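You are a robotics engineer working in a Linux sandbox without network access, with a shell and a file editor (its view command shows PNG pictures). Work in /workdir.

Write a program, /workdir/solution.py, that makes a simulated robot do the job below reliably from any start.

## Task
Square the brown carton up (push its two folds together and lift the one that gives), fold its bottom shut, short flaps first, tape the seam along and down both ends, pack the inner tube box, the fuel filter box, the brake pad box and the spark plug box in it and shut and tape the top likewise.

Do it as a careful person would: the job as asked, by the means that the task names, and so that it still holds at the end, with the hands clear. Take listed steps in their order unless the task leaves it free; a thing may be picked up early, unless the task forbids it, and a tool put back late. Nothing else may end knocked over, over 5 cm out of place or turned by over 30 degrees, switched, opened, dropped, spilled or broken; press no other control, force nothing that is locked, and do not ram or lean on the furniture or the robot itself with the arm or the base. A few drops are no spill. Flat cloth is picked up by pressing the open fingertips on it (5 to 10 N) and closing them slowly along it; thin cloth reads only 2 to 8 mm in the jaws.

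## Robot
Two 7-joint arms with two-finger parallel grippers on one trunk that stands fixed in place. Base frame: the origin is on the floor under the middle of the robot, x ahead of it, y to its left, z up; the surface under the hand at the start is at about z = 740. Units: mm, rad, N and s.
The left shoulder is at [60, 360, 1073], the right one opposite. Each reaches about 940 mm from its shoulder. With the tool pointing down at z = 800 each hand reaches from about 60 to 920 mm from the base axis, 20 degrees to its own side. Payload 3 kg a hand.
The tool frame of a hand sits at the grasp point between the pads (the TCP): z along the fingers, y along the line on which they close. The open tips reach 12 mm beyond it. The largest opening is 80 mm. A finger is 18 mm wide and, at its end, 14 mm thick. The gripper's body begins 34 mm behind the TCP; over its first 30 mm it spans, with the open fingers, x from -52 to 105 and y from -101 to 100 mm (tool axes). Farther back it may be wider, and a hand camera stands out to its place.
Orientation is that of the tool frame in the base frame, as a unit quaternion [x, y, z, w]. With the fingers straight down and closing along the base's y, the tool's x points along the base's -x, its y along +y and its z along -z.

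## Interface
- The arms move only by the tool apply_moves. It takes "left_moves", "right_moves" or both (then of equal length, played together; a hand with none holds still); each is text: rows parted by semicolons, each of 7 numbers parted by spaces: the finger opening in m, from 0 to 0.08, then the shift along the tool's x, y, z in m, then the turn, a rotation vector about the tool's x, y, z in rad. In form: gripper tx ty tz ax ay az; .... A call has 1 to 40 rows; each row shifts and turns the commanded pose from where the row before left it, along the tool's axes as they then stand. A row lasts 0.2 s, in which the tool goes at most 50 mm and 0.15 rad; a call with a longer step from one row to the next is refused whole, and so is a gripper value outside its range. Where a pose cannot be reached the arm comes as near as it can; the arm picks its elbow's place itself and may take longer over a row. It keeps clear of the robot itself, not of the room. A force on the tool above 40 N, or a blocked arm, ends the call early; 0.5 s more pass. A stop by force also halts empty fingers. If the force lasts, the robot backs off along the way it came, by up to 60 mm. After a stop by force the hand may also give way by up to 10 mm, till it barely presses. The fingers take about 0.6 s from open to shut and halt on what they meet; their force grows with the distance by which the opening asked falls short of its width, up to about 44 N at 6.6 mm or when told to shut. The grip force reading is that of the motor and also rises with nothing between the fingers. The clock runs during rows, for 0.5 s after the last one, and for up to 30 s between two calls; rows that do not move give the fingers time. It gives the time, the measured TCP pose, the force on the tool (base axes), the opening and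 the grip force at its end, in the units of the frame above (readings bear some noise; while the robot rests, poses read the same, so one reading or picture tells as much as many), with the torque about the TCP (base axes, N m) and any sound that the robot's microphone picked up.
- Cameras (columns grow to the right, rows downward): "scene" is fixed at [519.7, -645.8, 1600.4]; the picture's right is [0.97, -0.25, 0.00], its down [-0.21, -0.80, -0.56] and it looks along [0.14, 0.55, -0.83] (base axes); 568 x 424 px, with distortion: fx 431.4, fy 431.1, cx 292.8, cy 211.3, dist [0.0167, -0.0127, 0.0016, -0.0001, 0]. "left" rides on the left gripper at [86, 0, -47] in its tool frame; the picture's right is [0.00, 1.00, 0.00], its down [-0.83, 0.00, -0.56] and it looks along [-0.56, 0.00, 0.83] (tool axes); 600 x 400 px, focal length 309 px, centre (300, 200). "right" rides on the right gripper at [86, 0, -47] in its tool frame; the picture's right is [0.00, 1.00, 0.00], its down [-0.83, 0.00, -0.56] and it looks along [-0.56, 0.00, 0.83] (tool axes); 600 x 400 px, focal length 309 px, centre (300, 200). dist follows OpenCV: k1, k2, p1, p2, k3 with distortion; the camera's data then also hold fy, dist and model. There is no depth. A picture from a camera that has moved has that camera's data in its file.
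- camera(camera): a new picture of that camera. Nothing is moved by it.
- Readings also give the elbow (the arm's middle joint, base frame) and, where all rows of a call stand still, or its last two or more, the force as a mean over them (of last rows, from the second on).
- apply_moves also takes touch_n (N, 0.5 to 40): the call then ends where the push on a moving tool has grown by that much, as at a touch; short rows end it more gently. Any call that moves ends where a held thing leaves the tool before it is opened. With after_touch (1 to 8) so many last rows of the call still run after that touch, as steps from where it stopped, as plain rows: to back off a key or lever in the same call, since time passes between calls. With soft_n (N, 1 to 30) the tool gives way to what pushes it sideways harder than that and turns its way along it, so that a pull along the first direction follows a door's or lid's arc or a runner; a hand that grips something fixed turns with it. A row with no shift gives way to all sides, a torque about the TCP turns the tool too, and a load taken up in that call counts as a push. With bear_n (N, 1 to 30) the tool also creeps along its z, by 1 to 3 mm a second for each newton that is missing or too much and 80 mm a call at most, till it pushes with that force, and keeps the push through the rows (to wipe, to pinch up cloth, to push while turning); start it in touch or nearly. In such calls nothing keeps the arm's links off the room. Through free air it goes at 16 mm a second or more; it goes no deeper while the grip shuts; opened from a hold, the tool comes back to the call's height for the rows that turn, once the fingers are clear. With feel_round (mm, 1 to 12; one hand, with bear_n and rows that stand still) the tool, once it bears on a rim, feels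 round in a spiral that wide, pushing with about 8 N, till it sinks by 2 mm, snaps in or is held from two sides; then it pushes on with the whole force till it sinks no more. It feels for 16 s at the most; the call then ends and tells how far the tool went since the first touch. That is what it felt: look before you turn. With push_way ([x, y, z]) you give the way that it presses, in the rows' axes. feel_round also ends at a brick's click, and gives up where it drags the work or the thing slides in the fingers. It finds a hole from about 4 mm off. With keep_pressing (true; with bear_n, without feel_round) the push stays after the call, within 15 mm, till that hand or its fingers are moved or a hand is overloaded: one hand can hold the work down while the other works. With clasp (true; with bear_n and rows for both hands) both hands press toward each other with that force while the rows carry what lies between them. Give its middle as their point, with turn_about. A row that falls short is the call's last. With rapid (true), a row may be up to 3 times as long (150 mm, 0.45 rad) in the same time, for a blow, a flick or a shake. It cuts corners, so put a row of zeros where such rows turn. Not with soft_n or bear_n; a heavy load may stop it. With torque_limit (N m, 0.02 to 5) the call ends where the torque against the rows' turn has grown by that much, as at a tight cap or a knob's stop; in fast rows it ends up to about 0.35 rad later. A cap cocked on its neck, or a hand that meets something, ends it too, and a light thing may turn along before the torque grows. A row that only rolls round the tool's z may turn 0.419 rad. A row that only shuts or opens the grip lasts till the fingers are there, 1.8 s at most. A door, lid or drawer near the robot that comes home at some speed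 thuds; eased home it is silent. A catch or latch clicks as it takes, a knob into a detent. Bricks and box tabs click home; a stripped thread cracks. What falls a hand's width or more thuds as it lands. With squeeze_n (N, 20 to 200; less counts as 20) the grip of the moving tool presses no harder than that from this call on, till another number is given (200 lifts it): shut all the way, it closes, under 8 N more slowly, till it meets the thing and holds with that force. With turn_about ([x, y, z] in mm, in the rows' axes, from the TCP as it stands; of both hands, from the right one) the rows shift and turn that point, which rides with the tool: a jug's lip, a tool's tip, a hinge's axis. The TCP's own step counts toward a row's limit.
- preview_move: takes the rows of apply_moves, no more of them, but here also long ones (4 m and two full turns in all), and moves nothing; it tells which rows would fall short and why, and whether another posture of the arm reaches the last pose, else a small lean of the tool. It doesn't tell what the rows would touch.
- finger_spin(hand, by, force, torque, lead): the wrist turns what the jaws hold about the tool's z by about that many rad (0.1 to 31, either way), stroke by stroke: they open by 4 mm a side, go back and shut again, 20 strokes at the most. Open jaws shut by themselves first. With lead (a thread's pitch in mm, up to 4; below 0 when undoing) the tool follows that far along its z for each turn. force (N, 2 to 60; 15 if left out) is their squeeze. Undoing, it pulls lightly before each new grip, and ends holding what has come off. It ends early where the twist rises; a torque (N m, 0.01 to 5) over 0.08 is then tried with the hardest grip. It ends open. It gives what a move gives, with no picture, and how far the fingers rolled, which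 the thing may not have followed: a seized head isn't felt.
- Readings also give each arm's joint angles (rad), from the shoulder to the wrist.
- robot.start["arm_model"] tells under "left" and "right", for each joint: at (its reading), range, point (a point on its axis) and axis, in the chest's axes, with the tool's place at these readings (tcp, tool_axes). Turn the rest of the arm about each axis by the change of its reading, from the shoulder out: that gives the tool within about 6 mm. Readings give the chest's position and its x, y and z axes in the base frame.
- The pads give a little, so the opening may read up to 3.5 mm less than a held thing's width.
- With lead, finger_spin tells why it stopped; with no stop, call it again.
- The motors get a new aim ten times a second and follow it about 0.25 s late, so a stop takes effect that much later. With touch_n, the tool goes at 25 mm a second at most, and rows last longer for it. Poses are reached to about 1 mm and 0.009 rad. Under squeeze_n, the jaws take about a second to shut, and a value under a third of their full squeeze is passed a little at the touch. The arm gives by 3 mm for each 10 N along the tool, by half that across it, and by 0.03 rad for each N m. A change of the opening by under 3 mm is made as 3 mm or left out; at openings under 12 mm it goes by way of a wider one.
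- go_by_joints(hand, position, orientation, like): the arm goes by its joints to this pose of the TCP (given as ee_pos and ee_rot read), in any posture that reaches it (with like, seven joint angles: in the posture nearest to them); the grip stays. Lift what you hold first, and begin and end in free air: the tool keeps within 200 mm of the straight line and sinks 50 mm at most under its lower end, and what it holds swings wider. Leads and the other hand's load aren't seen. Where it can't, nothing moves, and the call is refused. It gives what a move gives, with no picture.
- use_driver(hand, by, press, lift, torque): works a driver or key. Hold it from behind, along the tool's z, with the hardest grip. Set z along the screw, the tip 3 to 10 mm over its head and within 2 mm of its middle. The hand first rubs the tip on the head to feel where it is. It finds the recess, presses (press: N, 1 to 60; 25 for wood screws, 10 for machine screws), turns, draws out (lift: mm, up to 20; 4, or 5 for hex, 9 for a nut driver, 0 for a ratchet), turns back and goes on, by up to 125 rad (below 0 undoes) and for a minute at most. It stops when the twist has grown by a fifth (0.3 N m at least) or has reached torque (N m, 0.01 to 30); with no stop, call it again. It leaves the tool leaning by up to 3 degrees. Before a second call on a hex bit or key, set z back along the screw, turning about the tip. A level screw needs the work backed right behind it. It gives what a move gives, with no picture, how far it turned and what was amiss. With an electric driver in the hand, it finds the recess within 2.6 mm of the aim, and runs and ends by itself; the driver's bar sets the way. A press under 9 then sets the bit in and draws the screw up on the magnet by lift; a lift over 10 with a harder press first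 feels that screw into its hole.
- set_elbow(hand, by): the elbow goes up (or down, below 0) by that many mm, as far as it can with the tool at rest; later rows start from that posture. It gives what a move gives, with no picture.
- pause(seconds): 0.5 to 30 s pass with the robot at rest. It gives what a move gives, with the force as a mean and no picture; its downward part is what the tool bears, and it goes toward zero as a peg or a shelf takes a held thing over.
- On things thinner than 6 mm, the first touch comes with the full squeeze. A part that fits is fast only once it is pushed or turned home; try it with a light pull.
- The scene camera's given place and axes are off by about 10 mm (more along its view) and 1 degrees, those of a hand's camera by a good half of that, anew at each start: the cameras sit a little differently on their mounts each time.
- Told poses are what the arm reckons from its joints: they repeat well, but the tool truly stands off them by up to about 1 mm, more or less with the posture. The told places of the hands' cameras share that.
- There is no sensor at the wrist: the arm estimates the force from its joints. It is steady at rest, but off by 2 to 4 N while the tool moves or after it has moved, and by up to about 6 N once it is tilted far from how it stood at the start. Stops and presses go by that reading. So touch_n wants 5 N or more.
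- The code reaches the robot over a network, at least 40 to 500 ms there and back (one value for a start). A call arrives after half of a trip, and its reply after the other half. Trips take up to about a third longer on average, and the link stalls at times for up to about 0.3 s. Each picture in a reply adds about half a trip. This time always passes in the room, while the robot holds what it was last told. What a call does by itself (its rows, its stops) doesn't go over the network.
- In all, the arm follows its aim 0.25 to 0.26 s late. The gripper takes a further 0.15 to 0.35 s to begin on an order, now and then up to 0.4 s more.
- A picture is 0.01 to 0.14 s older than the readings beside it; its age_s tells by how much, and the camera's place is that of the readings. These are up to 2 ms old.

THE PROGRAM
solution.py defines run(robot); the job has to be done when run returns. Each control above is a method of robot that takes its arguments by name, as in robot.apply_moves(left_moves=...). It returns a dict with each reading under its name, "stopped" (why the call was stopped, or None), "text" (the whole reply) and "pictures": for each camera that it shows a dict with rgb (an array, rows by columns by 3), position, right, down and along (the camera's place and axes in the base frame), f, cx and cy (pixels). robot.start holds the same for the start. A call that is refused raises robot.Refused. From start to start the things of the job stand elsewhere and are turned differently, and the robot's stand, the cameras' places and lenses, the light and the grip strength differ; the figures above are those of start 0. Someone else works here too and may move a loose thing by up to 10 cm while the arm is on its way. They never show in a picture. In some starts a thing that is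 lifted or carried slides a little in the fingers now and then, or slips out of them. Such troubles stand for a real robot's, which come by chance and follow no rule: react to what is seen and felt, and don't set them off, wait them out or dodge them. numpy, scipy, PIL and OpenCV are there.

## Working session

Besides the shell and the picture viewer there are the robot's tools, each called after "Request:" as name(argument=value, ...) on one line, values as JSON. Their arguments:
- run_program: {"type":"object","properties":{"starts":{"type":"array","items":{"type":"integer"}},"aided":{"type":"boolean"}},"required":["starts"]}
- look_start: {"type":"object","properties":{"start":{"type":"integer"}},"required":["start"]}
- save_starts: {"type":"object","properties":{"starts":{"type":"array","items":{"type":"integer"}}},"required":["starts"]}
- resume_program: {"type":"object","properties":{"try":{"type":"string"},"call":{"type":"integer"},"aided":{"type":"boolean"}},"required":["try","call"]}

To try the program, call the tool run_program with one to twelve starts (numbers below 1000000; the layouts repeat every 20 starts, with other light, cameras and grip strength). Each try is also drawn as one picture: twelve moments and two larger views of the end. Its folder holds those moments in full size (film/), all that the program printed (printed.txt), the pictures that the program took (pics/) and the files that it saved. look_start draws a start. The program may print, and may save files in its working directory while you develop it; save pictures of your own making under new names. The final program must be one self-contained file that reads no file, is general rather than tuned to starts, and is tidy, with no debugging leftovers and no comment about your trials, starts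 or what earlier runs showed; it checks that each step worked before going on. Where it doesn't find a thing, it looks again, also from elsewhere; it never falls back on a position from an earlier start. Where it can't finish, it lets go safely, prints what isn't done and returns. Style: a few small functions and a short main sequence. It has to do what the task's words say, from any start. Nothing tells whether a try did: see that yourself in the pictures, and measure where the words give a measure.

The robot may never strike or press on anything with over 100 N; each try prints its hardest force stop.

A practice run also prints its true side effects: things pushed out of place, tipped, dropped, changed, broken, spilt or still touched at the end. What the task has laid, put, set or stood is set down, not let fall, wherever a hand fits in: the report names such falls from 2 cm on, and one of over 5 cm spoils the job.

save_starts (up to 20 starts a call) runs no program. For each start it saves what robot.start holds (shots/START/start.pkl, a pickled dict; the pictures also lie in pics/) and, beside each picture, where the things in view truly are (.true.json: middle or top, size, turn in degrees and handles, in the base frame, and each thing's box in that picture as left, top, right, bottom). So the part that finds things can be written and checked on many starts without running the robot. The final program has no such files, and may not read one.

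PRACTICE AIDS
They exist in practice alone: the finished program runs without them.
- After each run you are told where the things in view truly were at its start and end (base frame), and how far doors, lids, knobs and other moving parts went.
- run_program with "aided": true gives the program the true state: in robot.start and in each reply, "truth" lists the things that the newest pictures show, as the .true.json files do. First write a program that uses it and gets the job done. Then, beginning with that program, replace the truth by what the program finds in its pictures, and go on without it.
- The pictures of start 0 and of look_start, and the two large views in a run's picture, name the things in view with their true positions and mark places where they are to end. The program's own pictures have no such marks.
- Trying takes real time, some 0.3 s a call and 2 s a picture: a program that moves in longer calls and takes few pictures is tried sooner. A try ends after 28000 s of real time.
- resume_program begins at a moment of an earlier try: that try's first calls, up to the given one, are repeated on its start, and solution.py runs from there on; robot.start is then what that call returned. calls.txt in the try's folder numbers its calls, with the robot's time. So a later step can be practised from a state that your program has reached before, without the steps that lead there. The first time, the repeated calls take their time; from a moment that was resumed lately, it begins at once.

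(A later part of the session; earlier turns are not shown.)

```bash
cd /workdir && cat src/a_core.py src/b_things.py
```

```text
"""Squares a flat carton up, tapes its bottom, packs four boxes and tapes its top.

Lengths are in mm, angles in degrees (joints in rad), poses are 4 x 4 matrices in the base frame.
"""
import cv2
import numpy as np
from scipy.optimize import least_squares
from scipy.spatial import cKDTree
from scipy.spatial.distance import cdist
from scipy.spatial.transform import Rotation

HANDS = ('left', 'right')
SIDE = {'left': 1, 'right': -1}
OTHER = {'left': 'right', 'right': 'left'}
X, Y, Z = np.eye(3)
TABLE = 740.0


class Trouble(Exception):
    """A step has not worked."""


class Failure(Exception):
    """The job cannot be finished."""


# ---------------------------------------------------------------- geometry

def unit(v):
    return np.asarray(v, float) / np.linalg.norm(v)


def sin(deg):
    return np.sin(np.radians(deg))


def cos(deg):
    return np.cos(np.radians(deg))


def rot(vec):
    return cv2.Rodrigues(np.array(vec, float))[0]


def rotvec(R):
    return cv2.Rodrigues(np.ascontiguousarray(R))[0].ravel()


def pose(p=(0, 0, 0), R=np.eye(3)):
    T = np.eye(4)
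    T[:3, :3], T[:3, 3] = R, p
    return T


def shift(x=0, y=0, z=0):
    return pose((x, y, z))


def turn(axis, deg):
    return pose(R=rot(np.radians(deg) * np.asarray(axis)))


def inv(T):
    return pose(-T[:3, :3].T @ T[:3, 3], T[:3, :3].T)


def apply(T, points):
    return np.asarray(points, float) @ T[:3, :3].T + T[:3, 3]


def tool(point, along, camera_side, at=(0, 0, 0)):
    """The tool pose that has its point `at` on `point`, with the fingers `along` a direction."""
    z = unit(along)
    x = unit(camera_side - z * (z @ camera_side))
    R = np.column_stack([x, np.cross(z, x), z])
    return pose(np.asarray(point, float) - R @ at, R)


def between(A, B, s):
    R = A[:3, :3] @ rot(s * rotvec(A[:3, :3].T @ B[:3, :3]))
    return pose(A[:3, 3] + s * (B[:3, 3] - A[:3, 3]), R)


def gap(A, B):
    """The distance (mm) and the angle (rad) between two poses."""
    return np.linalg.norm(A[:3, 3] - B[:3, 3]), np.linalg.norm(rotvec(A[:3, :3].T @ B[:3, :3]))


def raised(T, height):
    return shift(z=max(0, TABLE + height - T[2, 3])) @ T


def together(steps):
    """Both hands' paths from a list of their poses."""
    return {h: [step[h] for step in steps] for h in HANDS}


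# ---------------------------------------------------------------- the arms

# Balls (x, y, z, radius) that cover a hand with its wrist, and a forearm (back from the wrist, towards its inner side).
HAND_BALLS = np.array([(0, 0, -230, 48), (0, 0, -180, 48), (0, 0, -130, 48), (0, -65, -70, 38), (0, 65, -70, 38), (88, 0, -66, 22)])
FOREARM_BALLS = np.array([(390, 0, 85), (300, 0, 60), (240, 0, 60), (170, 75, 40), (110, 75, 40), (50, 75, 40), (0, 75, 52), (0, 0, 52)])


def hand_balls(T):
    return np.c_[apply(T, HAND_BALLS[:, :3]), HAND_BALLS[:, 3]]


class Arm:
    """A model of one arm that follows a path as the real one does (damped least squares)."""

    def __init__(self, start, hand):
        model, chest = start['arm_model'][hand], np.array(start['chest position'])
        self.side, self.at = SIDE[hand], np.array(model['at'])
        self.low, self.high = np.array(model['range']).T
        self.points = np.array(model['point']) + chest
        self.axes = np.array([unit(a) for a in model['axis']])
        self.cross = np.array([np.cross(np.eye(3), a) for a in self.axes])
        self.tcp = pose(np.array(model['tcp']) + chest, rot(rotvec(np.array(model['tool_axes']).T)))
        self.neighbour = np.zeros((1, 4))       # the balls of the other arm

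    def forward(self, q):
        """The tool's pose and each joint's point and axis."""
        d = (q - self.at)[:, None, None]
        T = np.tile(np.eye(4), (7, 1, 1))
        T[:, :3, :3] += np.sin(d) * self.cross + (1 - np.cos(d)) * self.cross @ self.cross
        T[:, :3, 3] = self.points - np.einsum('nij,nj->ni', T[:, :3, :3], self.points)
        for i in range(1, 7):
            T[i] = T[i - 1] @ T[i]
        points = np.einsum('nij,nj->ni', T[:, :3, :3], self.points) + T[:, :3, 3]
        return T[6] @ self.tcp, points, np.einsum('nij,nj->ni', T[:, :3, :3], self.axes)

    def solve(self, goal, q, rounds=40, weight=1.0):
        """Joint angles near q for a pose, or None. With weight 0 only the position counts."""
        for _ in range(rounds):
            T, points, axes = self.forward(q)
            miss = np.r_[(goal[:3, 3] - T[:3, 3]) / 300, weight * rotvec(goal[:3, :3] @ T[:3, :3].T)]
            if np.abs(miss).max() < 1e-3:
                return q
            arm = (T[:3, 3] - points) / 300
            J = np.vstack([(axes[:, [1, 2, 0]] * arm[:, [2, 0, 1]] - axes[:, [2, 0, 1]] * arm[:, [1, 2, 0]]).T, weight * axes.T])
            step = J.T @ np.linalg.solve(J @ J.T + 1e-3 * np.eye(6), miss)
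            free = (q + step > self.low) & (q + step < self.high)
            if not free.all():
                J = J * free
                step = J.T @ np.linalg.solve(J @ J.T + 1e-3 * np.eye(6), miss)
            q = np.clip(q + step * 0.4 / max(0.4, np.abs(step).max()), self.low, self.high)
        return None

    def forearm(self, points, axes):
        return np.c_[points[5] + self.side * FOREARM_BALLS[:, :2] @ (axes[4], -axes[5]), FOREARM_BALLS[:, 2]]

    def ease(self, q):
        """How far (about in rad) a posture is from joint limits, the table, the trunk and the shoulder's housing.
        It counts for less where the forearm is near the other arm."""
        T, points, axes = self.forward(q)
        elbow, wrist, camera = points[3], points[5], apply(T, (108, 0, -25)) - points[1]
        housing = np.linalg.norm(camera - axes[1] * np.clip(camera @ axes[1], -85, 85))
        own = min(0.5, (q - self.low).min(), (self.high - q).min(), q[3] - 0.6, (elbow[2] - 950) / 250,
                  (self.side * elbow[1] - 60) / 250, (wrist[2] - 850) / 100, (housing - 80) / 150)
        balls = self.forearm(points, axes)
        apart = (cdist(balls[:, :3], self.neighbour[:, :3]) - balls[:, 3:] - self.neighbour[:, 3]).min()
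        return own * np.interp(apart, (-60, 0, 50), (0.02, 0.2, 1))

    def follow(self, q, path):
        """The least ease on a path that begins in the posture q (below 0: not all is reached), and the last posture."""
        A, least = self.forward(q)[0], self.ease(q)
        for B in path:
            mm, rad = gap(A, B)
            count = int(max(mm / 60, rad / 0.25)) + 1
            for k in range(1, count + 1):
                q = self.solve(between(A, B, k / count), q, 10)
                if q is None:
                    return -9.0, None
                least = min(least, self.ease(q))
            A = B
        return least, q

    def best_posture(self, path, q, tries=40):
        """The posture in which to begin a path, preferring those near q, and its ease."""
        rng = np.random.default_rng(0)
        seeds = [q] + list(rng.uniform([-1.2, -0.3, -1.2, 1, -2, 0.2, -3.6], [1.2, 1.2, 1.2, 2.8, 2, 2.5, 2], (tries, 7)))
        found, best = [], (-np.inf, None, -9.0)
        for seed in seeds:
            new = self.solve(path[0], seed)
            if new is not None and all(np.abs(new - old).max() > 0.25 for old in found):
                found.append(new)
                ease = self.follow(new, path[1:])[0]
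                score = ease - 0.025 * np.abs(new - q).sum()
                if score > best[0]:
                    best = score, new, ease
        return best[1:]

    def above(self, T, height):
        """The pose over T at some height, moved towards the shoulder or away from it as the arm's reach asks."""
        T = raised(T, height)
        for _ in range(30):
            wrist = apply(inv(T), self.points[1]) + 210 * Z
            reach = np.hypot(np.hypot(*wrist[:2]) - 88, wrist[2])
            if 290 < reach < 690:
                break
            T = pose(10 * np.sign(reach - 500) * unit((self.points[1] - T[:3, 3]) * (1, 1, 0))) @ T
        return T


class Rig:
    """The robot, with the poses and openings that its hands were last told."""

    def __init__(self, robot):
        self.robot, self.now = robot, robot.start
        self.arm = {h: Arm(robot.start, h) for h in HANDS}
        self.aim = {h: self.pose(h) for h in HANDS}
        self.jaw = {h: min(80.0, self.width(h)) for h in HANDS}

    def pose(self, hand):
        return pose(self.now[hand + '_ee_pos'], Rotation.from_quat(self.now[hand + '_ee_rot']).as_matrix())

    def joints(self, hand):
        return np.array(self.now[hand + '_joint angles'])

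    def force(self, hand):
        return np.array(self.now[hand + '_contact_force'])

    def width(self, hand):
        return self.now[hand + '_gripper_width']

    def holds(self, hand):
        return self.jaw[hand] == 0 and self.width(hand) > 10

    def heard(self, sound):
        return any(sound in line for line in self.now['text'].splitlines() if line.startswith('heard'))

    def rows(self, hand, path):
        rows = []
        for A, B in zip([self.aim[hand]] + path, path):
            D = inv(A) @ B
            rows.append(' '.join('%.6f' % v for v in (self.jaw[hand] / 1000, *D[:3, 3] / 1000, *rotvec(D[:3, :3]))))
        return '; '.join(rows)

    def move(self, step=35, swing=0.13, rest=0, options=None, **paths):
        """Moves one hand or both in step through their poses. Tells whether the move was cut short."""
        paths = {h: list(p) if np.ndim(p) == 3 else [p] for h, p in paths.items()}
        fine = {h: [self.aim[h]] for h in paths}
        for goals in zip(*paths.values()):
            legs = {h: (fine[h][-1], goal) for h, goal in zip(paths, goals)}
            count = int(max(max(mm / step, rad / swing) for mm, rad in (gap(*leg) for leg in legs.values()))) + 1
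            for h, leg in legs.items():
                fine[h] += [between(*leg, k / count) for k in range(1, count + 1)]
        fine = {h: p[1:] + p[-1:] * rest for h, p in fine.items()}
        for first in range(0, len(next(iter(fine.values()))), 40):
            part = {h: p[first:first + 40] for h, p in fine.items()}
            self.now = self.robot.apply_moves(**{h + '_moves': self.rows(h, p) for h, p in part.items()}, **(options or {}))
            cut = self.now['stopped'] or 'out of reach' in self.now['text']
            for h, p in part.items():
                self.aim[h] = self.pose(h) if cut else p[-1]
            if cut:
                return True
        return False

    def go(self, *args, **paths):
        """A move that nothing should cut short."""
        if self.move(*args, **paths):
            raise Trouble(self.now['stopped'] or 'a pose is out of reach')

    def grip(self, squeeze=None, **openings):
        self.jaw.update(openings)
        self.move(options=squeeze and {'squeeze_n': squeeze}, **{h: self.aim[h] for h in openings})

    def hop(self, hand, T, q):
        self.now = self.robot.go_by_joints(hand=hand, position=T[:3, 3].tolist(), like=q.tolist(),
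                                           orientation=Rotation.from_matrix(T[:3, :3]).as_quat().tolist())
        self.aim[hand] = self.pose(hand)
        if self.now['stopped']:
            raise Trouble(self.now['stopped'])

    def swing_to(self, hand, T, q, depth=0):
        """Goes by the joints to the pose T in the posture q, halving the way where the arm refuses."""
        try:
            return self.hop(hand, T, q)
        except self.robot.Refused:
            if depth == 3:
                raise Trouble('the %s arm finds no way' % hand)
        arm = self.arm[hand]
        half = (self.joints(hand) + q) / 2
        level = arm.solve(between(self.aim[hand], T, 0.5), half, weight=0.0)
        half = half if level is None else level
        self.swing_to(hand, arm.forward(half)[0], half, depth + 1)
        self.swing_to(hand, T, q, depth + 1)

    def minding(self, hand, beside=()):
        """A hand's arm, which knows where the other arm is and in which poses the other hand is going to be."""
        other = self.arm[OTHER[hand]]
        T, points, axes = other.forward(self.joints(OTHER[hand]))
        self.arm[hand].neighbour = np.vstack([other.forearm(points, axes)] + [hand_balls(B) for B in list(beside) or [T]])
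        return self.arm[hand]

    def travel(self, hand, path, height, beside=()):
        """Goes by way of a safe height to the path's first pose, in a posture that suits all of the path."""
        arm = self.minding(hand, beside)
        self.aim[hand] = self.pose(hand)
        up, over = arm.above(self.aim[hand], height), arm.above(path[0], height)
        ease = arm.follow(self.joints(hand), [up, over] + path)[0]
        q, best = (None, -9) if ease > 0.3 else arm.best_posture([over] + path, self.joints(hand))
        if max(ease, best) < 0:
            raise Trouble('the %s arm does not reach' % hand)
        if ease > min(best - 0.1, 0.3):
            self.go(48, **{hand: [up, over, path[0]]})
        else:
            if self.move(48, **{hand: up}) and self.now['stopped']:
                raise Trouble(self.now['stopped'])
            self.swing_to(hand, over, q)
            self.go(48, **{hand: path[0]})

    def bring(self, paths, height, jaw):
        """Both hands travel to the start of their paths."""
        self.jaw.update(left=jaw, right=jaw)
        for hand in HANDS:
            self.travel(hand, paths[hand], height, paths[OTHER[hand]])

    def let_go(self):
        """What a hand still holds is lowered until it rests. Then the hands rise."""
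        for hand in reversed(HANDS):
            if self.holds(hand):
                here = self.pose(hand)
                self.move(10, options={'touch_n': 8}, **{hand: shift(z=TABLE + 15 - here[2, 3]) @ here})
                self.grip(**{hand: min(80, self.width(hand) + 10)})
            self.move(**{hand: self.arm[hand].above(self.aim[hand], 300)})


def persistent(step):
    """A step that has not worked is begun anew, after the hands have let go."""
    def attempts(rig, *args):
        for _ in range(6):
            try:
                return step(rig, *args)
            except Trouble as trouble:
                why = str(trouble)
                print('Trying again: %s.' % why)
                rig.let_go()
        raise Failure(why)
    return attempts


# ---------------------------------------------------------------- the things
# A shape is a list of convex parts, each given by its corners. Its frame lies on the table.

LONG, SHORT, FLAP, CARD = 210.0, 150.0, 75.0, 3.5
FLOOR = 2 * CARD
HINGE = {'bottom': 187.0, 'top': 112.5}     # the height of the long flaps' hinges with that side up
BOXES = {'inner tube box': ('blue', (105, 50, 44)), 'fuel filter box': ('green', (75, 42, 40)),
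         'brake pad box': ('red', (80, 52, 22)), 'spark plug box': ('yellow', (88, 28, 26))}


def block(xs, ys, zs):
    return np.array([(x, y, z) for x in xs for y in ys for z in zs], float)


def drum(x, y, radius, zs):
    return np.array([(x + radius * cos(a), y + radius * sin(a), z) for a in range(0, 360, 15) for z in zs])


def box_shape(length, width, height, base=0):
    return lambda: [block((-length / 2, length / 2), (-width / 2, width / 2), (base, base + height))]


def box_sides(length, width, height):
    return box_shape(length, width, height), box_shape(length, height, width), box_shape(width, height, length)


def gun_shape(face):
    """The tape gun on its good side (face 1) or turned over (-1), with its frame under the roll and x towards the roller."""
    parts = [block((-189, -59.5), (-37.5, -15.5), (16, 41)), drum(0, 0, 54, (4.5, 53)), drum(104.5, -59.2, 12, (2.5, 54))]
    return lambda: [part * (1, face, 1) for part in parts]


def flat_shape():
    """The flat carton, with its frame on the crease that rests on the table and y towards the left fold."""
    return [block((-131, 131), (0, 207), (0, CARD)), block((-131, 131), (-148, 60), (9, 12.7)), block((-128.5, 128.5), (60, 207), (5, 9))]


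def shut_shape(side, skew, *flaps):
    """The carton with its bottom or its top up and shut, and x along its long side. Its corners are out of square by the skew."""
    walls = block((-LONG / 2 - CARD, LONG / 2 + CARD), (-SHORT / 2 - CARD, SHORT / 2 + CARD), (0, HINGE[side] + 1))
    return lambda: [part @ np.array([[1, 0, 0], [sin(skew), cos(skew), 0], [0, 0, 1]]) for part in (walls, *flaps)]


def open_shape(side):
    """The same with the upper flaps (both short ones, the left and the right one) folded inward by their angles."""
    def shape(skew, short, left, right):
        flaps = []
        for s, angle in ((1, left), (-1, right)):
            flaps.append(apply(shift(s * LONG / 2, 0, HINGE[side] - CARD) @ turn(Y, -s * short), block((0, s * CARD), (-71, 71), (0, FLAP))))
            flaps.append(apply(shift(0, s * SHORT / 2, HINGE[side]) @ turn(X, s * angle), block((-103, 103), (0, s * CARD), (0, FLAP))))
        return shut_shape(side, skew, *flaps)()
    return shape


def lying_shape(far):
    """The carton on a short wall, leaning to the left by the skew. It reaches `far` beyond its walls' middle."""
    def shape(skew):
        corners = block((-130, far), (-SHORT / 2 - CARD, SHORT / 2 + CARD), (0, LONG + 2 * CARD))
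        return [corners @ np.array([[1, 0, 0], [0, 1, 0], [0, sin(skew), cos(skew)]])]
    return shape


def solid(xs, ys, zs, spacing=12):
    """Points all through a block."""
    return block(*(np.linspace(a, b, int(abs(b - a) / spacing) + 2) for a, b in (xs, ys, zs)))


def hand_points(jaw):
    """Points all through a hand, in its tool frame: body, camera, bracket, wrist and fingers."""
    parts = [((-20, 20), (-102, 102), (-105, -34)), ((20, 106), (-12, 12), (-82, -50)), ((-52, -20), (-17, 17), (-82, -46)),
             ((-45, 45), (-45, 45), (-260, -105), 20)]
    for s in (1, -1):
        parts += [((-9, 9), (s * jaw / 2, s * (jaw / 2 + 14)), (-10, 12), 7), ((-10, 10), (s * jaw / 2, s * (jaw / 2 + 25)), (-34, -12), 7)]
    return np.vstack([solid(*part) for part in parts])


class Thing:
    """A thing on the table, with a shape for each side that it may lie on. Its state is x, y, yaw and the
    angles that its shape takes."""

    def __init__(self, name, colour, *sides):
        self.name, self.colour, self.sides, self.shape, self.state = name, colour, sides, sides[0], np.zeros(3)
        self.ground = 'bare'        # the colour that it is seen against

    @property
    def size(self):
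        return np.ptp(self.shape()[0], axis=0)

    @property
    def frame(self):
        return place(*self.state[:3])

    def become(self, shape, frame, *angles):
        self.shape, self.state = shape, np.r_[frame[:2, 3], np.degrees(np.arctan2(frame[1, 0], frame[0, 0])), angles]

    def parts(self, state=None):
        state = self.state if state is None else state
        T = place(*state[:3])
        return [apply(T, part) for part in self.shape(*state[3:])]


def place(x, y, yaw):
    return pose((x, y, TABLE)) @ turn(Z, yaw)
```

```bash
cd /workdir && cat src/c_poses.py src/d_vision.py
```

```text
# ---------------------------------------------------------------- hand poses on the carton
# `rim` is the standing carton's frame at the height of its long flaps' hinges.

# A quarter turn away from the robot: the middle's height before and after, the spot to hold, the hands' lean and slope.
FLIPS = {'stand': (108.5, 130.5, (0, 45), -58, 14), 'tip': (130.5, 108.5, (-30, 20), -58, 0), 'right': (108.5, 59, (-38, 55), -75, 14)}

# A finger's way round a flap: the flap's angle, the distance from the hinge and the finger's outward lean.
SHORT_ARC = ((-12, 58, 3), (0, 58, 3), (20, 56, 5), (40, 52, 9), (60, 48, 12), (90, 42, 15), (130, 42, 13), (90, 42, 15), (55, 48, 12))
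LONG_ARC = ((-66, 92, 30), (-72, 64, 30), (-56, 58, 30), (-35, 58, 25), (-15, 58, 20), (0, 58, 20), (20, 56, 20), (40, 52, 25),
            (60, 48, 30), (75, 46, 30), (88, 46, 30))
END_ARC = ((40, 100), (40, 42), (22, 35), (7, 21), (2, 10), (0, 0), (0, -9))      # the y and z of end_hold


def lifted(poses, mm):
    return {h: shift(z=mm) @ T for h, T in poses.items()}


def station(spot, hand):
    """A pose beside the work spot in which the hand's camera sees all of the carton."""
    out = SIDE[hand] * spot[:3, 1]
    return tool(spot[:3, 3] + 250 * out + 290 * Z, -Z * cos(14) - out * sin(14), out)


def drag_poses(edge, z):
    """Both hands with their fingertips on top of the flat carton."""
    return {'left': edge @ tool((0, 165, z), -Z * cos(15) - Y * sin(15), Y, at=(-9, 0, 12)),
            'right': edge @ tool((0, -80, z), -Z, -Y, at=(0, 0, 12))}


def fold_poses(edge, left, right, leans=(0, 0), press=0.0):
    """Both hands with the sides of their fingers on the two folds. `edge` is the frame of the crease that rests
    on the table; the long wall rises from it to the left by the angle `left`, the short one by `right`."""
    skin = CARD * sin((left + right) / 2) - press
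    folds = (0, LONG * cos(left) + skin, 5 + LONG * sin(left)), (0, -SHORT * cos(right) - skin, 6 + SHORT * sin(right))
    return {h: edge @ tool(fold, (0, -SIDE[h] * sin(lean), -cos(lean)), SIDE[h] * Y, at=(-9, 0, 8))
            for h, fold, lean in zip(HANDS, folds, leans)}


def opening_stages(edge, spot):
    """The carton opens past square, so that its creases set, on its way to the spot, and lies down there on a
    short wall. Each stage holds the arguments of fold_poses."""
    last = spot @ shift(y=SHORT / 2 + 1)
    stages = [(between(edge, last, (1 - cos(a)) / (1 - cos(66.5))), a, a, [np.clip(0.8 * a - 12, 0, 32)] * 2, max(0, 180 * cos(a) - 165))
              for a in (6, 10, 15, 22, 30, 37, 45, 52, 60, 64, 66.5)]
    return stages + [(last, left, right, (32, lean), 0) for left, right, lean in ((60, 55, 32), (62, 36, 28), (65, 24, 20), (68, 16, 20))]


def flip_poses(flip, here, there, angle, lift, squeeze):
    """Both hands with their fingertips on the long walls, `angle` degrees into a quarter turn from here to there."""
    before, after, (x, z), lean, slope = FLIPS[flip]
    middle = between(here, there, angle / 90) @ shift(z=before * cos(angle) + after * sin(angle) + lift) @ turn(Y, angle)
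    top = X * sin(lean) + Z * cos(lean)
    return {h: middle @ tool((x, s * (SHORT / 2 + CARD - squeeze), z), -s * Y * cos(slope) - top * sin(slope), top, at=(9, 0, 12))
            for h, s in SIDE.items()}


def flip_way(flip, here, there):
    return [flip_poses(flip, here, there, angle, 12, 4) for angle in range(0, 91, 10)] + [flip_poses(flip, here, there, 90, 1, 4)]


def wall_poses(frame, z, gap):
    """Both hands from above, with their fingertips `gap` away from the long walls."""
    return {h: frame @ tool((0, s * (SHORT / 2 + CARD + gap), z), -s * Y - Z, s * Y, at=(-9, 0, 12)) for h, s in SIDE.items()}


def flap_pose(hinge, out, camera_side, angle, radius, lean, finger=0.0, aside=0):
    """A fingertip (at the tool's y = `finger`) on the outside of a flap that is folded by `angle`."""
    along, face = Z * cos(angle) - out * sin(angle), out * cos(angle) + Z * sin(angle)
    T = tool(hinge + radius * along, -Z * cos(lean) - out * sin(lean) - aside, camera_side, at=(0, finger, 5))
    return pose(face * (CARD + np.abs(face @ T[:3, :3]) @ (9, 7, 7))) @ T


def short_flap_poses(rim, *arc):
    """The left hand's inner finger on the far short flap and the right one's on the near one."""
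    return {h: rim @ flap_pose(s * X * LONG / 2 - Z * CARD, s * X, s * (Y * cos(10) + X * sin(10)), *arc, finger=-47, aside=0.45 * s * Y)
            for h, s in SIDE.items()}


def long_flap_pose(rim, hand, *arc):
    s = SIDE[hand]
    return rim @ flap_pose(np.array([18 - 28 * s, s * SHORT / 2, 0]), s * Y, s * Y, *arc)


def short_hold(rim, z, y=48):
    """The left hand with a finger on each short flap, clear of the right long flap's way."""
    return rim @ tool((0, y, z), -Z, Y, at=(0, 0, 12))


def end_hold(rim, z, y=0):
    """The left hand with a finger on each long flap, at their near end."""
    return rim @ shift(-62, y, CARD + z) @ turn(Z, -35) @ turn(Y, -25) @ tool((0, 0, 0), -Z, -X, at=(9, 0, 12))


def side_hold(rim, z):
    """The left hand with a finger on the left long flap, clear of the tape's way."""
    return rim @ shift(z=z) @ flap_pose(np.array([20, SHORT / 2, 0]), Y, -X, 90, 17, 42, finger=-47)


def step_aside(rim):
    return [end_hold(rim, 35), end_hold(rim, 70, 110), rim @ shift(y=50) @ inv(rim) @ side_hold(rim, 42), side_hold(rim, 12)]


def spread_poses(rim, angle):
    """Both hands on the insides of the long flaps, which are bent outward by `angle`."""
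    lean = 15 if angle < 30 else 5
    return {h: rim @ tool((0, s * (SHORT / 2 + 58 * sin(angle)), 58 * cos(angle)), -Z * cos(lean) - s * Y * sin(lean), s * Y, at=(9, 0, 12))
            for h, s in SIDE.items()}


# Ways to hold a box by one end: the hand's tilt, and how far in from the end and down from the top it grips.
BOX_GRIPS = ((0, 25, 2), (24, 14, 7), (35, 6, 3))
# Each box's lane (its y in the carton) and the grip that suits its layer.
PACKING = {'inner tube box': (-25, 1), 'fuel filter box': (30, 2), 'brake pad box': (-25, 0), 'spark plug box': (30, 0)}


def box_grip(box, tilt, inward, down):
    length, _, height = box.size
    return tool((inward - length / 2, 0, height - down), X * sin(tilt) - Z * cos(tilt), X)


def box_ways(grip):
    return [[turn(Z, end) @ grip] for end in (0, 180)]


def shove_pose(thing, yaw, lean):
    """The shut fingers on top of a thing."""
    top = thing.frame @ shift(z=np.vstack(thing.shape())[:, 2].max())
    return top @ turn(Z, yaw) @ turn(Y, lean) @ tool((0, 0, 0), -Z, X, at=(9 * np.sign(lean), 0, 12))


def put_pose(frame, x, y):
    """The hand as deep in the carton as its body, which lies across the long walls, lets it go."""
    return frame @ tool((x, y, 81), -Z, -np.sign(x) * X)


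def peer_pose(frame, x):
    """A pose from which the hand's camera sees all of the carton's floor."""
    return frame @ tool((28 * np.sign(x), 0, 262), -np.sign(x) * X * sin(15) - Z * cos(15), -np.sign(x) * X)


# The gun is held tilted, so that its handle's end rests against the hand's camera and its weight cannot turn it.
GUN_GRIP = shift(-78.5, -26.2, 27) @ turn(Y, -17) @ tool((0, 0, 0), -Z, -X)
ROLLER = np.array([105, -57.2, 29])
HANDLE = 22.0       # its width between the fingers
LEG = 52.0          # how far the tape runs down the ends

# The way of the handle's end (x, z, the fingers' tilt) when the gun is lifted till it hangs, and when it is laid down again.
GUN_UP = ((-171, 28, 0), (-171, 330, 25), (-171, 330, 0))
GUN_DOWN = ((55, 330, 0), (55, 330, 25), *((116 - 287 * cos(a) + 28 * sin(a), 287 * sin(a) + 28 * cos(a), a / 3) for a in (72, 55, 35, 20, 8, 0)))


def hang_pose(face, camera_side, x, z, tilt):
    return tool((x, -26.5 * face, z), X * sin(tilt) - Z * cos(tilt), camera_side)


def roller_pose(rim, x, z, lean):
    """The right hand with the gun's roller at (x, z) across the seam and the handle leaning towards the robot."""
    return rim @ shift(x, 0, z) @ turn(Y, -lean) @ pose(R=np.column_stack([-Z, X, -Y])) @ pose(-ROLLER) @ GUN_GRIP


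def roller_path(rim, way, step):
    """The poses in which the roller runs straight from one (x, z, lean) to the next."""
    legs = [np.linspace(a, b, int(np.abs(np.subtract(a, b) * (1, 1, 3)).max() / step) + 2)[1:] for a, b in zip(way, way[1:])]
    return [roller_pose(rim, *point) for point in np.vstack(legs)]


# ---------------------------------------------------------------- seeing

class View:
    """A picture of a hand's camera with its colour masks. `mount` is that camera's error: a shift and a turn."""

    def __init__(self, picture, mount):
        self.mount, self.f, self.centre = mount, picture['f'], np.array([picture['cx'], picture['cy']]) - 0.5
        self.told = pose(picture['position'], np.column_stack([picture[k] for k in ('right', 'down', 'along')]))
        self.rgb = cv2.GaussianBlur(picture['rgb'].astype(np.float32), (0, 0), 0.7)
        light = np.log(self.rgb + 8)
        red, blue = light[..., 0] - light[..., 1], light[..., 2] - light[..., 1]
        teal = np.hypot(red + 0.34, blue - 0.02) < 0.16
        if teal.mean() > 0.03:      # the table's own colour takes the colour cast out
            red, blue = red - np.median(red[teal]) - 0.34, blue - np.median(blue[teal]) + 0.02
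        hue, depth = np.degrees(np.arctan2(blue, red)), np.hypot(red, blue)
        bare = np.hypot(red + 0.34, blue - 0.02) < 0.13
        masks = {'bare': bare,
                 'brown': (hue > -76) & (hue < -40) & (depth > 0.15) & (depth < 0.62),
                 'orange': (hue > -72) & (hue < -45) & (depth > 0.55),
                 'yellow': (hue > -105) & (hue < -74) & (depth > 0.4),
                 'green': (hue > -165) & (hue < -120) & (depth > 0.25) & ~bare,
                 'red': (np.abs(hue) < 18) & (depth > 0.25),
                 'blue': (hue > 105) & (hue < 155) & (blue > 0.22)}
        self.masks = {name: mask.astype(np.float32) for name, mask in masks.items()}

    def camera(self, mount=None):
        mount = self.mount if mount is None else mount
        return self.told @ pose(mount[:3], rot(np.radians(mount[3:])))

    def project(self, points, mount=None):
        seen = apply(inv(self.camera(mount)), points)
        return self.centre + self.f * seen[..., :2] / np.maximum(seen[..., 2:], 1)

    def read(self, image, pixels):
        """The image's values at these pixels; not a number outside the picture."""
        grid = np.clip(pixels, -9, 9999).astype(np.float32).reshape(-1, pixels.shape[-2], 2)
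        values = cv2.remap(image, grid, None, cv2.INTER_LINEAR, borderValue=(np.nan,) * 3)
        return values.reshape(pixels.shape[:-1] + image.shape[2:])

    def body(self, thing):
        """The mask that is true all over a thing: printed ones are whatever is not their ground."""
        return self.masks['brown'] if thing.colour == 'brown' else 1 - self.masks[thing.ground]

    def outline(self, parts, spacing=5):
        """Points along the outline of some parts, as weights of their corners, with the outward normals."""
        pixels = self.project(np.vstack(parts))
        cover, weights, normals, first = np.zeros(self.rgb.shape[:2], np.uint8), [], [], 0
        for part in parts:
            own = np.clip(pixels[first:first + len(part)], -3000, 3000)
            hull = first + cv2.convexHull(own.astype(np.float32), returnPoints=False).ravel()
            cv2.fillConvexPoly(cover, np.round(own[hull - first]).astype(np.int32), 1)
            first += len(part)
            for a, b in zip(hull, np.roll(hull, -1)):
                run = pixels[b] - pixels[a]
                count = min(80, int(np.hypot(*run) / spacing + 0.6))
                for share in (np.arange(count) + 0.5) / max(count, 1):
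                    weights.append(np.bincount([a, b], [1 - share, share], len(pixels)))
                    normals.append(unit((run[1], -run[0])))
        weights, normals = np.reshape(weights, (-1, len(pixels))), np.reshape(normals, (-1, 2))
        if not len(weights):
            return weights, normals
        clear = self.read(cover.astype(np.float32), self.project(weights @ np.vstack(parts)) + 2.5 * normals) < 0.1
        return weights[clear], normals[clear]

    def edges(self, thing, reach):
        """The thing's edges within `reach` pixels of its outline: the outline's weights and normals, where each
        edge was found, and the number of points at which the picture speaks against the outline."""
        parts = thing.parts()
        weights, normals = self.outline(parts)
        if not len(weights):
            return weights, normals, normals, 0
        pixels, steps = self.project(weights @ np.vstack(parts)), np.arange(-reach - 4, reach + 5)
        lines = pixels[:, None] + steps[:, None] * normals[:, None]
        body, rows = self.read(self.body(thing), lines), np.arange(len(lines))[:, None]
        drop = np.nan_to_num(body[:, 1:-7] + body[:, 2:-6] - body[:, 6:-2] - body[:, 7:-1]) / 2
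        best = np.argmax(drop - 0.3 * np.abs(steps[4:-4]) / reach, 1)[:, None]
        slope = np.nan_to_num(np.square(np.diff(self.read(self.rgb, lines), axis=1)).sum(2))
        near = best + np.arange(1, 7)
        sharp = slope[rows, near] ** 2 + 1e-6
        offset = (sharp * (steps[near] + 0.5)).sum(1) / sharp.sum(1)
        found = drop[rows, best][:, 0] > 0.6
        inside = self.read(self.masks[thing.ground], pixels - (reach + 2) * normals)
        outside = self.read(self.masks[thing.colour], pixels + (reach + 2) * normals)
        against = np.sum(~found & ((inside > 0.5) | (outside > 0.5)))
        return weights[found], normals[found], (pixels + offset[:, None] * normals)[found], against


def refine(things, views, reaches=(9, 5, 3), mounts=()):
    """Fits the things' outlines to the edges in the views; the mounts that are given are fitted along with them."""
    unknowns = [thing.state for thing in things] + list(mounts)
    first, cuts = np.concatenate(unknowns), np.cumsum([len(u) for u in unknowns])[:-1]
    prior = np.concatenate([thing.state for thing in things] + [0 * m for m in mounts])
    spread = np.concatenate([np.full(len(thing.state), 30.0) for thing in things] + [[3, 3, 6, 0.3, 0.3, 0.3]] * len(mounts))

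    def misses(values):
        for unknown, value in zip(unknowns, np.split(values, cuts)):
            unknown[:] = value
        corners = {thing: np.vstack(thing.parts()) for thing in things}
        return np.concatenate([((view.project(weights @ corners[thing]) - pixels) * normals).sum(1)
                               for thing, view, weights, normals, pixels, _ in edges] + [(values - prior) / spread])

    for reach in reaches:
        edges = [(thing, view, *view.edges(thing, reach)) for thing in things for view in views]
        first = least_squares(misses, first, loss='cauchy', f_scale=reach / 4, x_scale=spread, max_nfev=8, diff_step=None).x
        misses(first)


def agreement(thing, views):
    """The share of the thing's outline that the views bear out."""
    middle = np.vstack(thing.parts()).mean(0)
    edges = [view.edges(thing, int(np.clip(3 * view.f / np.linalg.norm(view.told[:3, 3] - middle), 2, 5))) for view in views]
    found, against = sum(len(e[0]) for e in edges), sum(e[3] for e in edges)
    return found / (found + against + 6)


def rough_states(thing, views, span, yaws):
    """The states within `span` of the present one, best first, in which the thing's outline best fits the masks."""
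    steps = np.linspace(-span, span, 2 * min(14, int(span / 3)) + 1)
    shifts = block(steps, steps, [0])
    ranked = []
    for yaw in yaws:
        state = thing.state + np.eye(len(thing.state))[2] * yaw
        parts, score = thing.parts(state), np.zeros(len(shifts))
        for view in views:
            weights, normals = view.outline(parts, 12)
            if len(weights):
                pixels = view.project(weights @ np.vstack(parts) + shifts[:, None])
                for depth in (2, 5, 9):
                    drop = view.read(view.body(thing), pixels - depth * normals) - view.read(view.body(thing), pixels + depth * normals)
                    own = view.read(view.masks[thing.colour], pixels - depth * normals)
                    score += np.nan_to_num(drop + 0.3 * own).sum(1)
        state[:2] += shifts[np.argmax(score), :2]
        ranked.append((score.max(), state))
    return [state for _, state in sorted(ranked, key=lambda entry: -entry[0])]


def search(thing, views, span, yaws):
    """Looks for a thing around its state and tells how well the best fit agrees with the views."""
    fits = []
    for state in rough_states(thing, views, span, yaws)[:2]:
        thing.state = state
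        refine([thing], views)
        fits.append((agreement(thing, views), thing.state))
    fit, thing.state = max(fits, key=lambda entry: entry[0])
    return fit


CELL = 5
GRID = np.stack(np.meshgrid(np.arange(150, 1150, CELL), np.arange(-1000, 550, CELL), [TABLE], indexing='ij'), -1)[:, :, 0]


def top_view(views, colour, height=0):
    """For each cell of the table: in how many views a colour shows at that height, and how many views show the cell."""
    values = np.array([view.read(view.masks[colour], view.project(GRID + height * Z)) for view in views])
    return np.nansum(values, 0), np.isfinite(values).sum(0)


def share(views, colour, height, size):
    """The share of a colour in the square of that size around each cell."""
    count, seen = top_view(views, colour, height)
    return cv2.blur(count / np.maximum(seen, 1), (int(size / CELL),) * 2)


def footprint(parts):
    cells = np.zeros(GRID.shape[:2], np.uint8)
    for part in parts:
        corners = np.round((part[:, 1::-1] - GRID[0, 0, 1::-1]) / CELL * 4).astype(np.int32)
        cv2.fillConvexPoly(cells, cv2.convexHull(corners), 1, shift=2)
    return cells > 0


def grown(cells, mm):
    return cv2.distanceTransform((~cells).astype(np.uint8), cv2.DIST_L2, 5) * CELL <= mm


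def table_top(views):
    """The cells that are seen bare, and the table: the convex area around the large patches of them."""
    bare = cv2.morphologyEx((top_view(views, 'bare')[0] > 0.7).astype(np.uint8), cv2.MORPH_OPEN, np.ones((3, 3)))
    _, patches, stats, _ = cv2.connectedComponentsWithStats(bare)
    bare = (patches > 0) & (stats[patches, cv2.CC_STAT_AREA] > 600)
    if not bare.any():
        raise Trouble('the table is not in view')
    return bare, footprint([GRID[bare]])


def find(thing, views, area):
    """Looks for a thing all over an area, beginning where its colours are thickest."""
    if thing.colour == 'brown':
        score, middle, yaws = share(views, 'brown', 10, 280), (0, 30), range(-42, 43, 7)
    elif thing.colour == 'orange':
        score, middle, yaws = share(views, 'orange', 53, 110) * share(views, 'blue', 53, 60), (0, 0), range(-180, 180, 8)
    else:
        score, middle, yaws = share(views, thing.colour, thing.parts()[0][:, 2].max() - TABLE, 60), (0, 0), range(-90, 90, 12)
    score, best = score * area, (0.0, thing.state)
    for _ in range(3):
        if best[0] < 0.7 and score.max() > 0.01:
            spot = GRID.reshape(-1, 3)[np.argmax(score)]
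            score[np.linalg.norm(GRID - spot, axis=2) < 80] = 0
            thing.state = np.r_[spot[:2] - middle, 0]
            best = max(best, (search(thing, views, 45, yaws), thing.state), key=lambda entry: entry[0])
    fit, thing.state = best
    return fit


def find_any_side(thing, views, area, shapes):
    fits = []
    for thing.shape in shapes:
        fits.append((find(thing, views, area), thing.shape, thing.state))
    fit, thing.shape, thing.state = max(fits, key=lambda entry: entry[0])
    return fit
```

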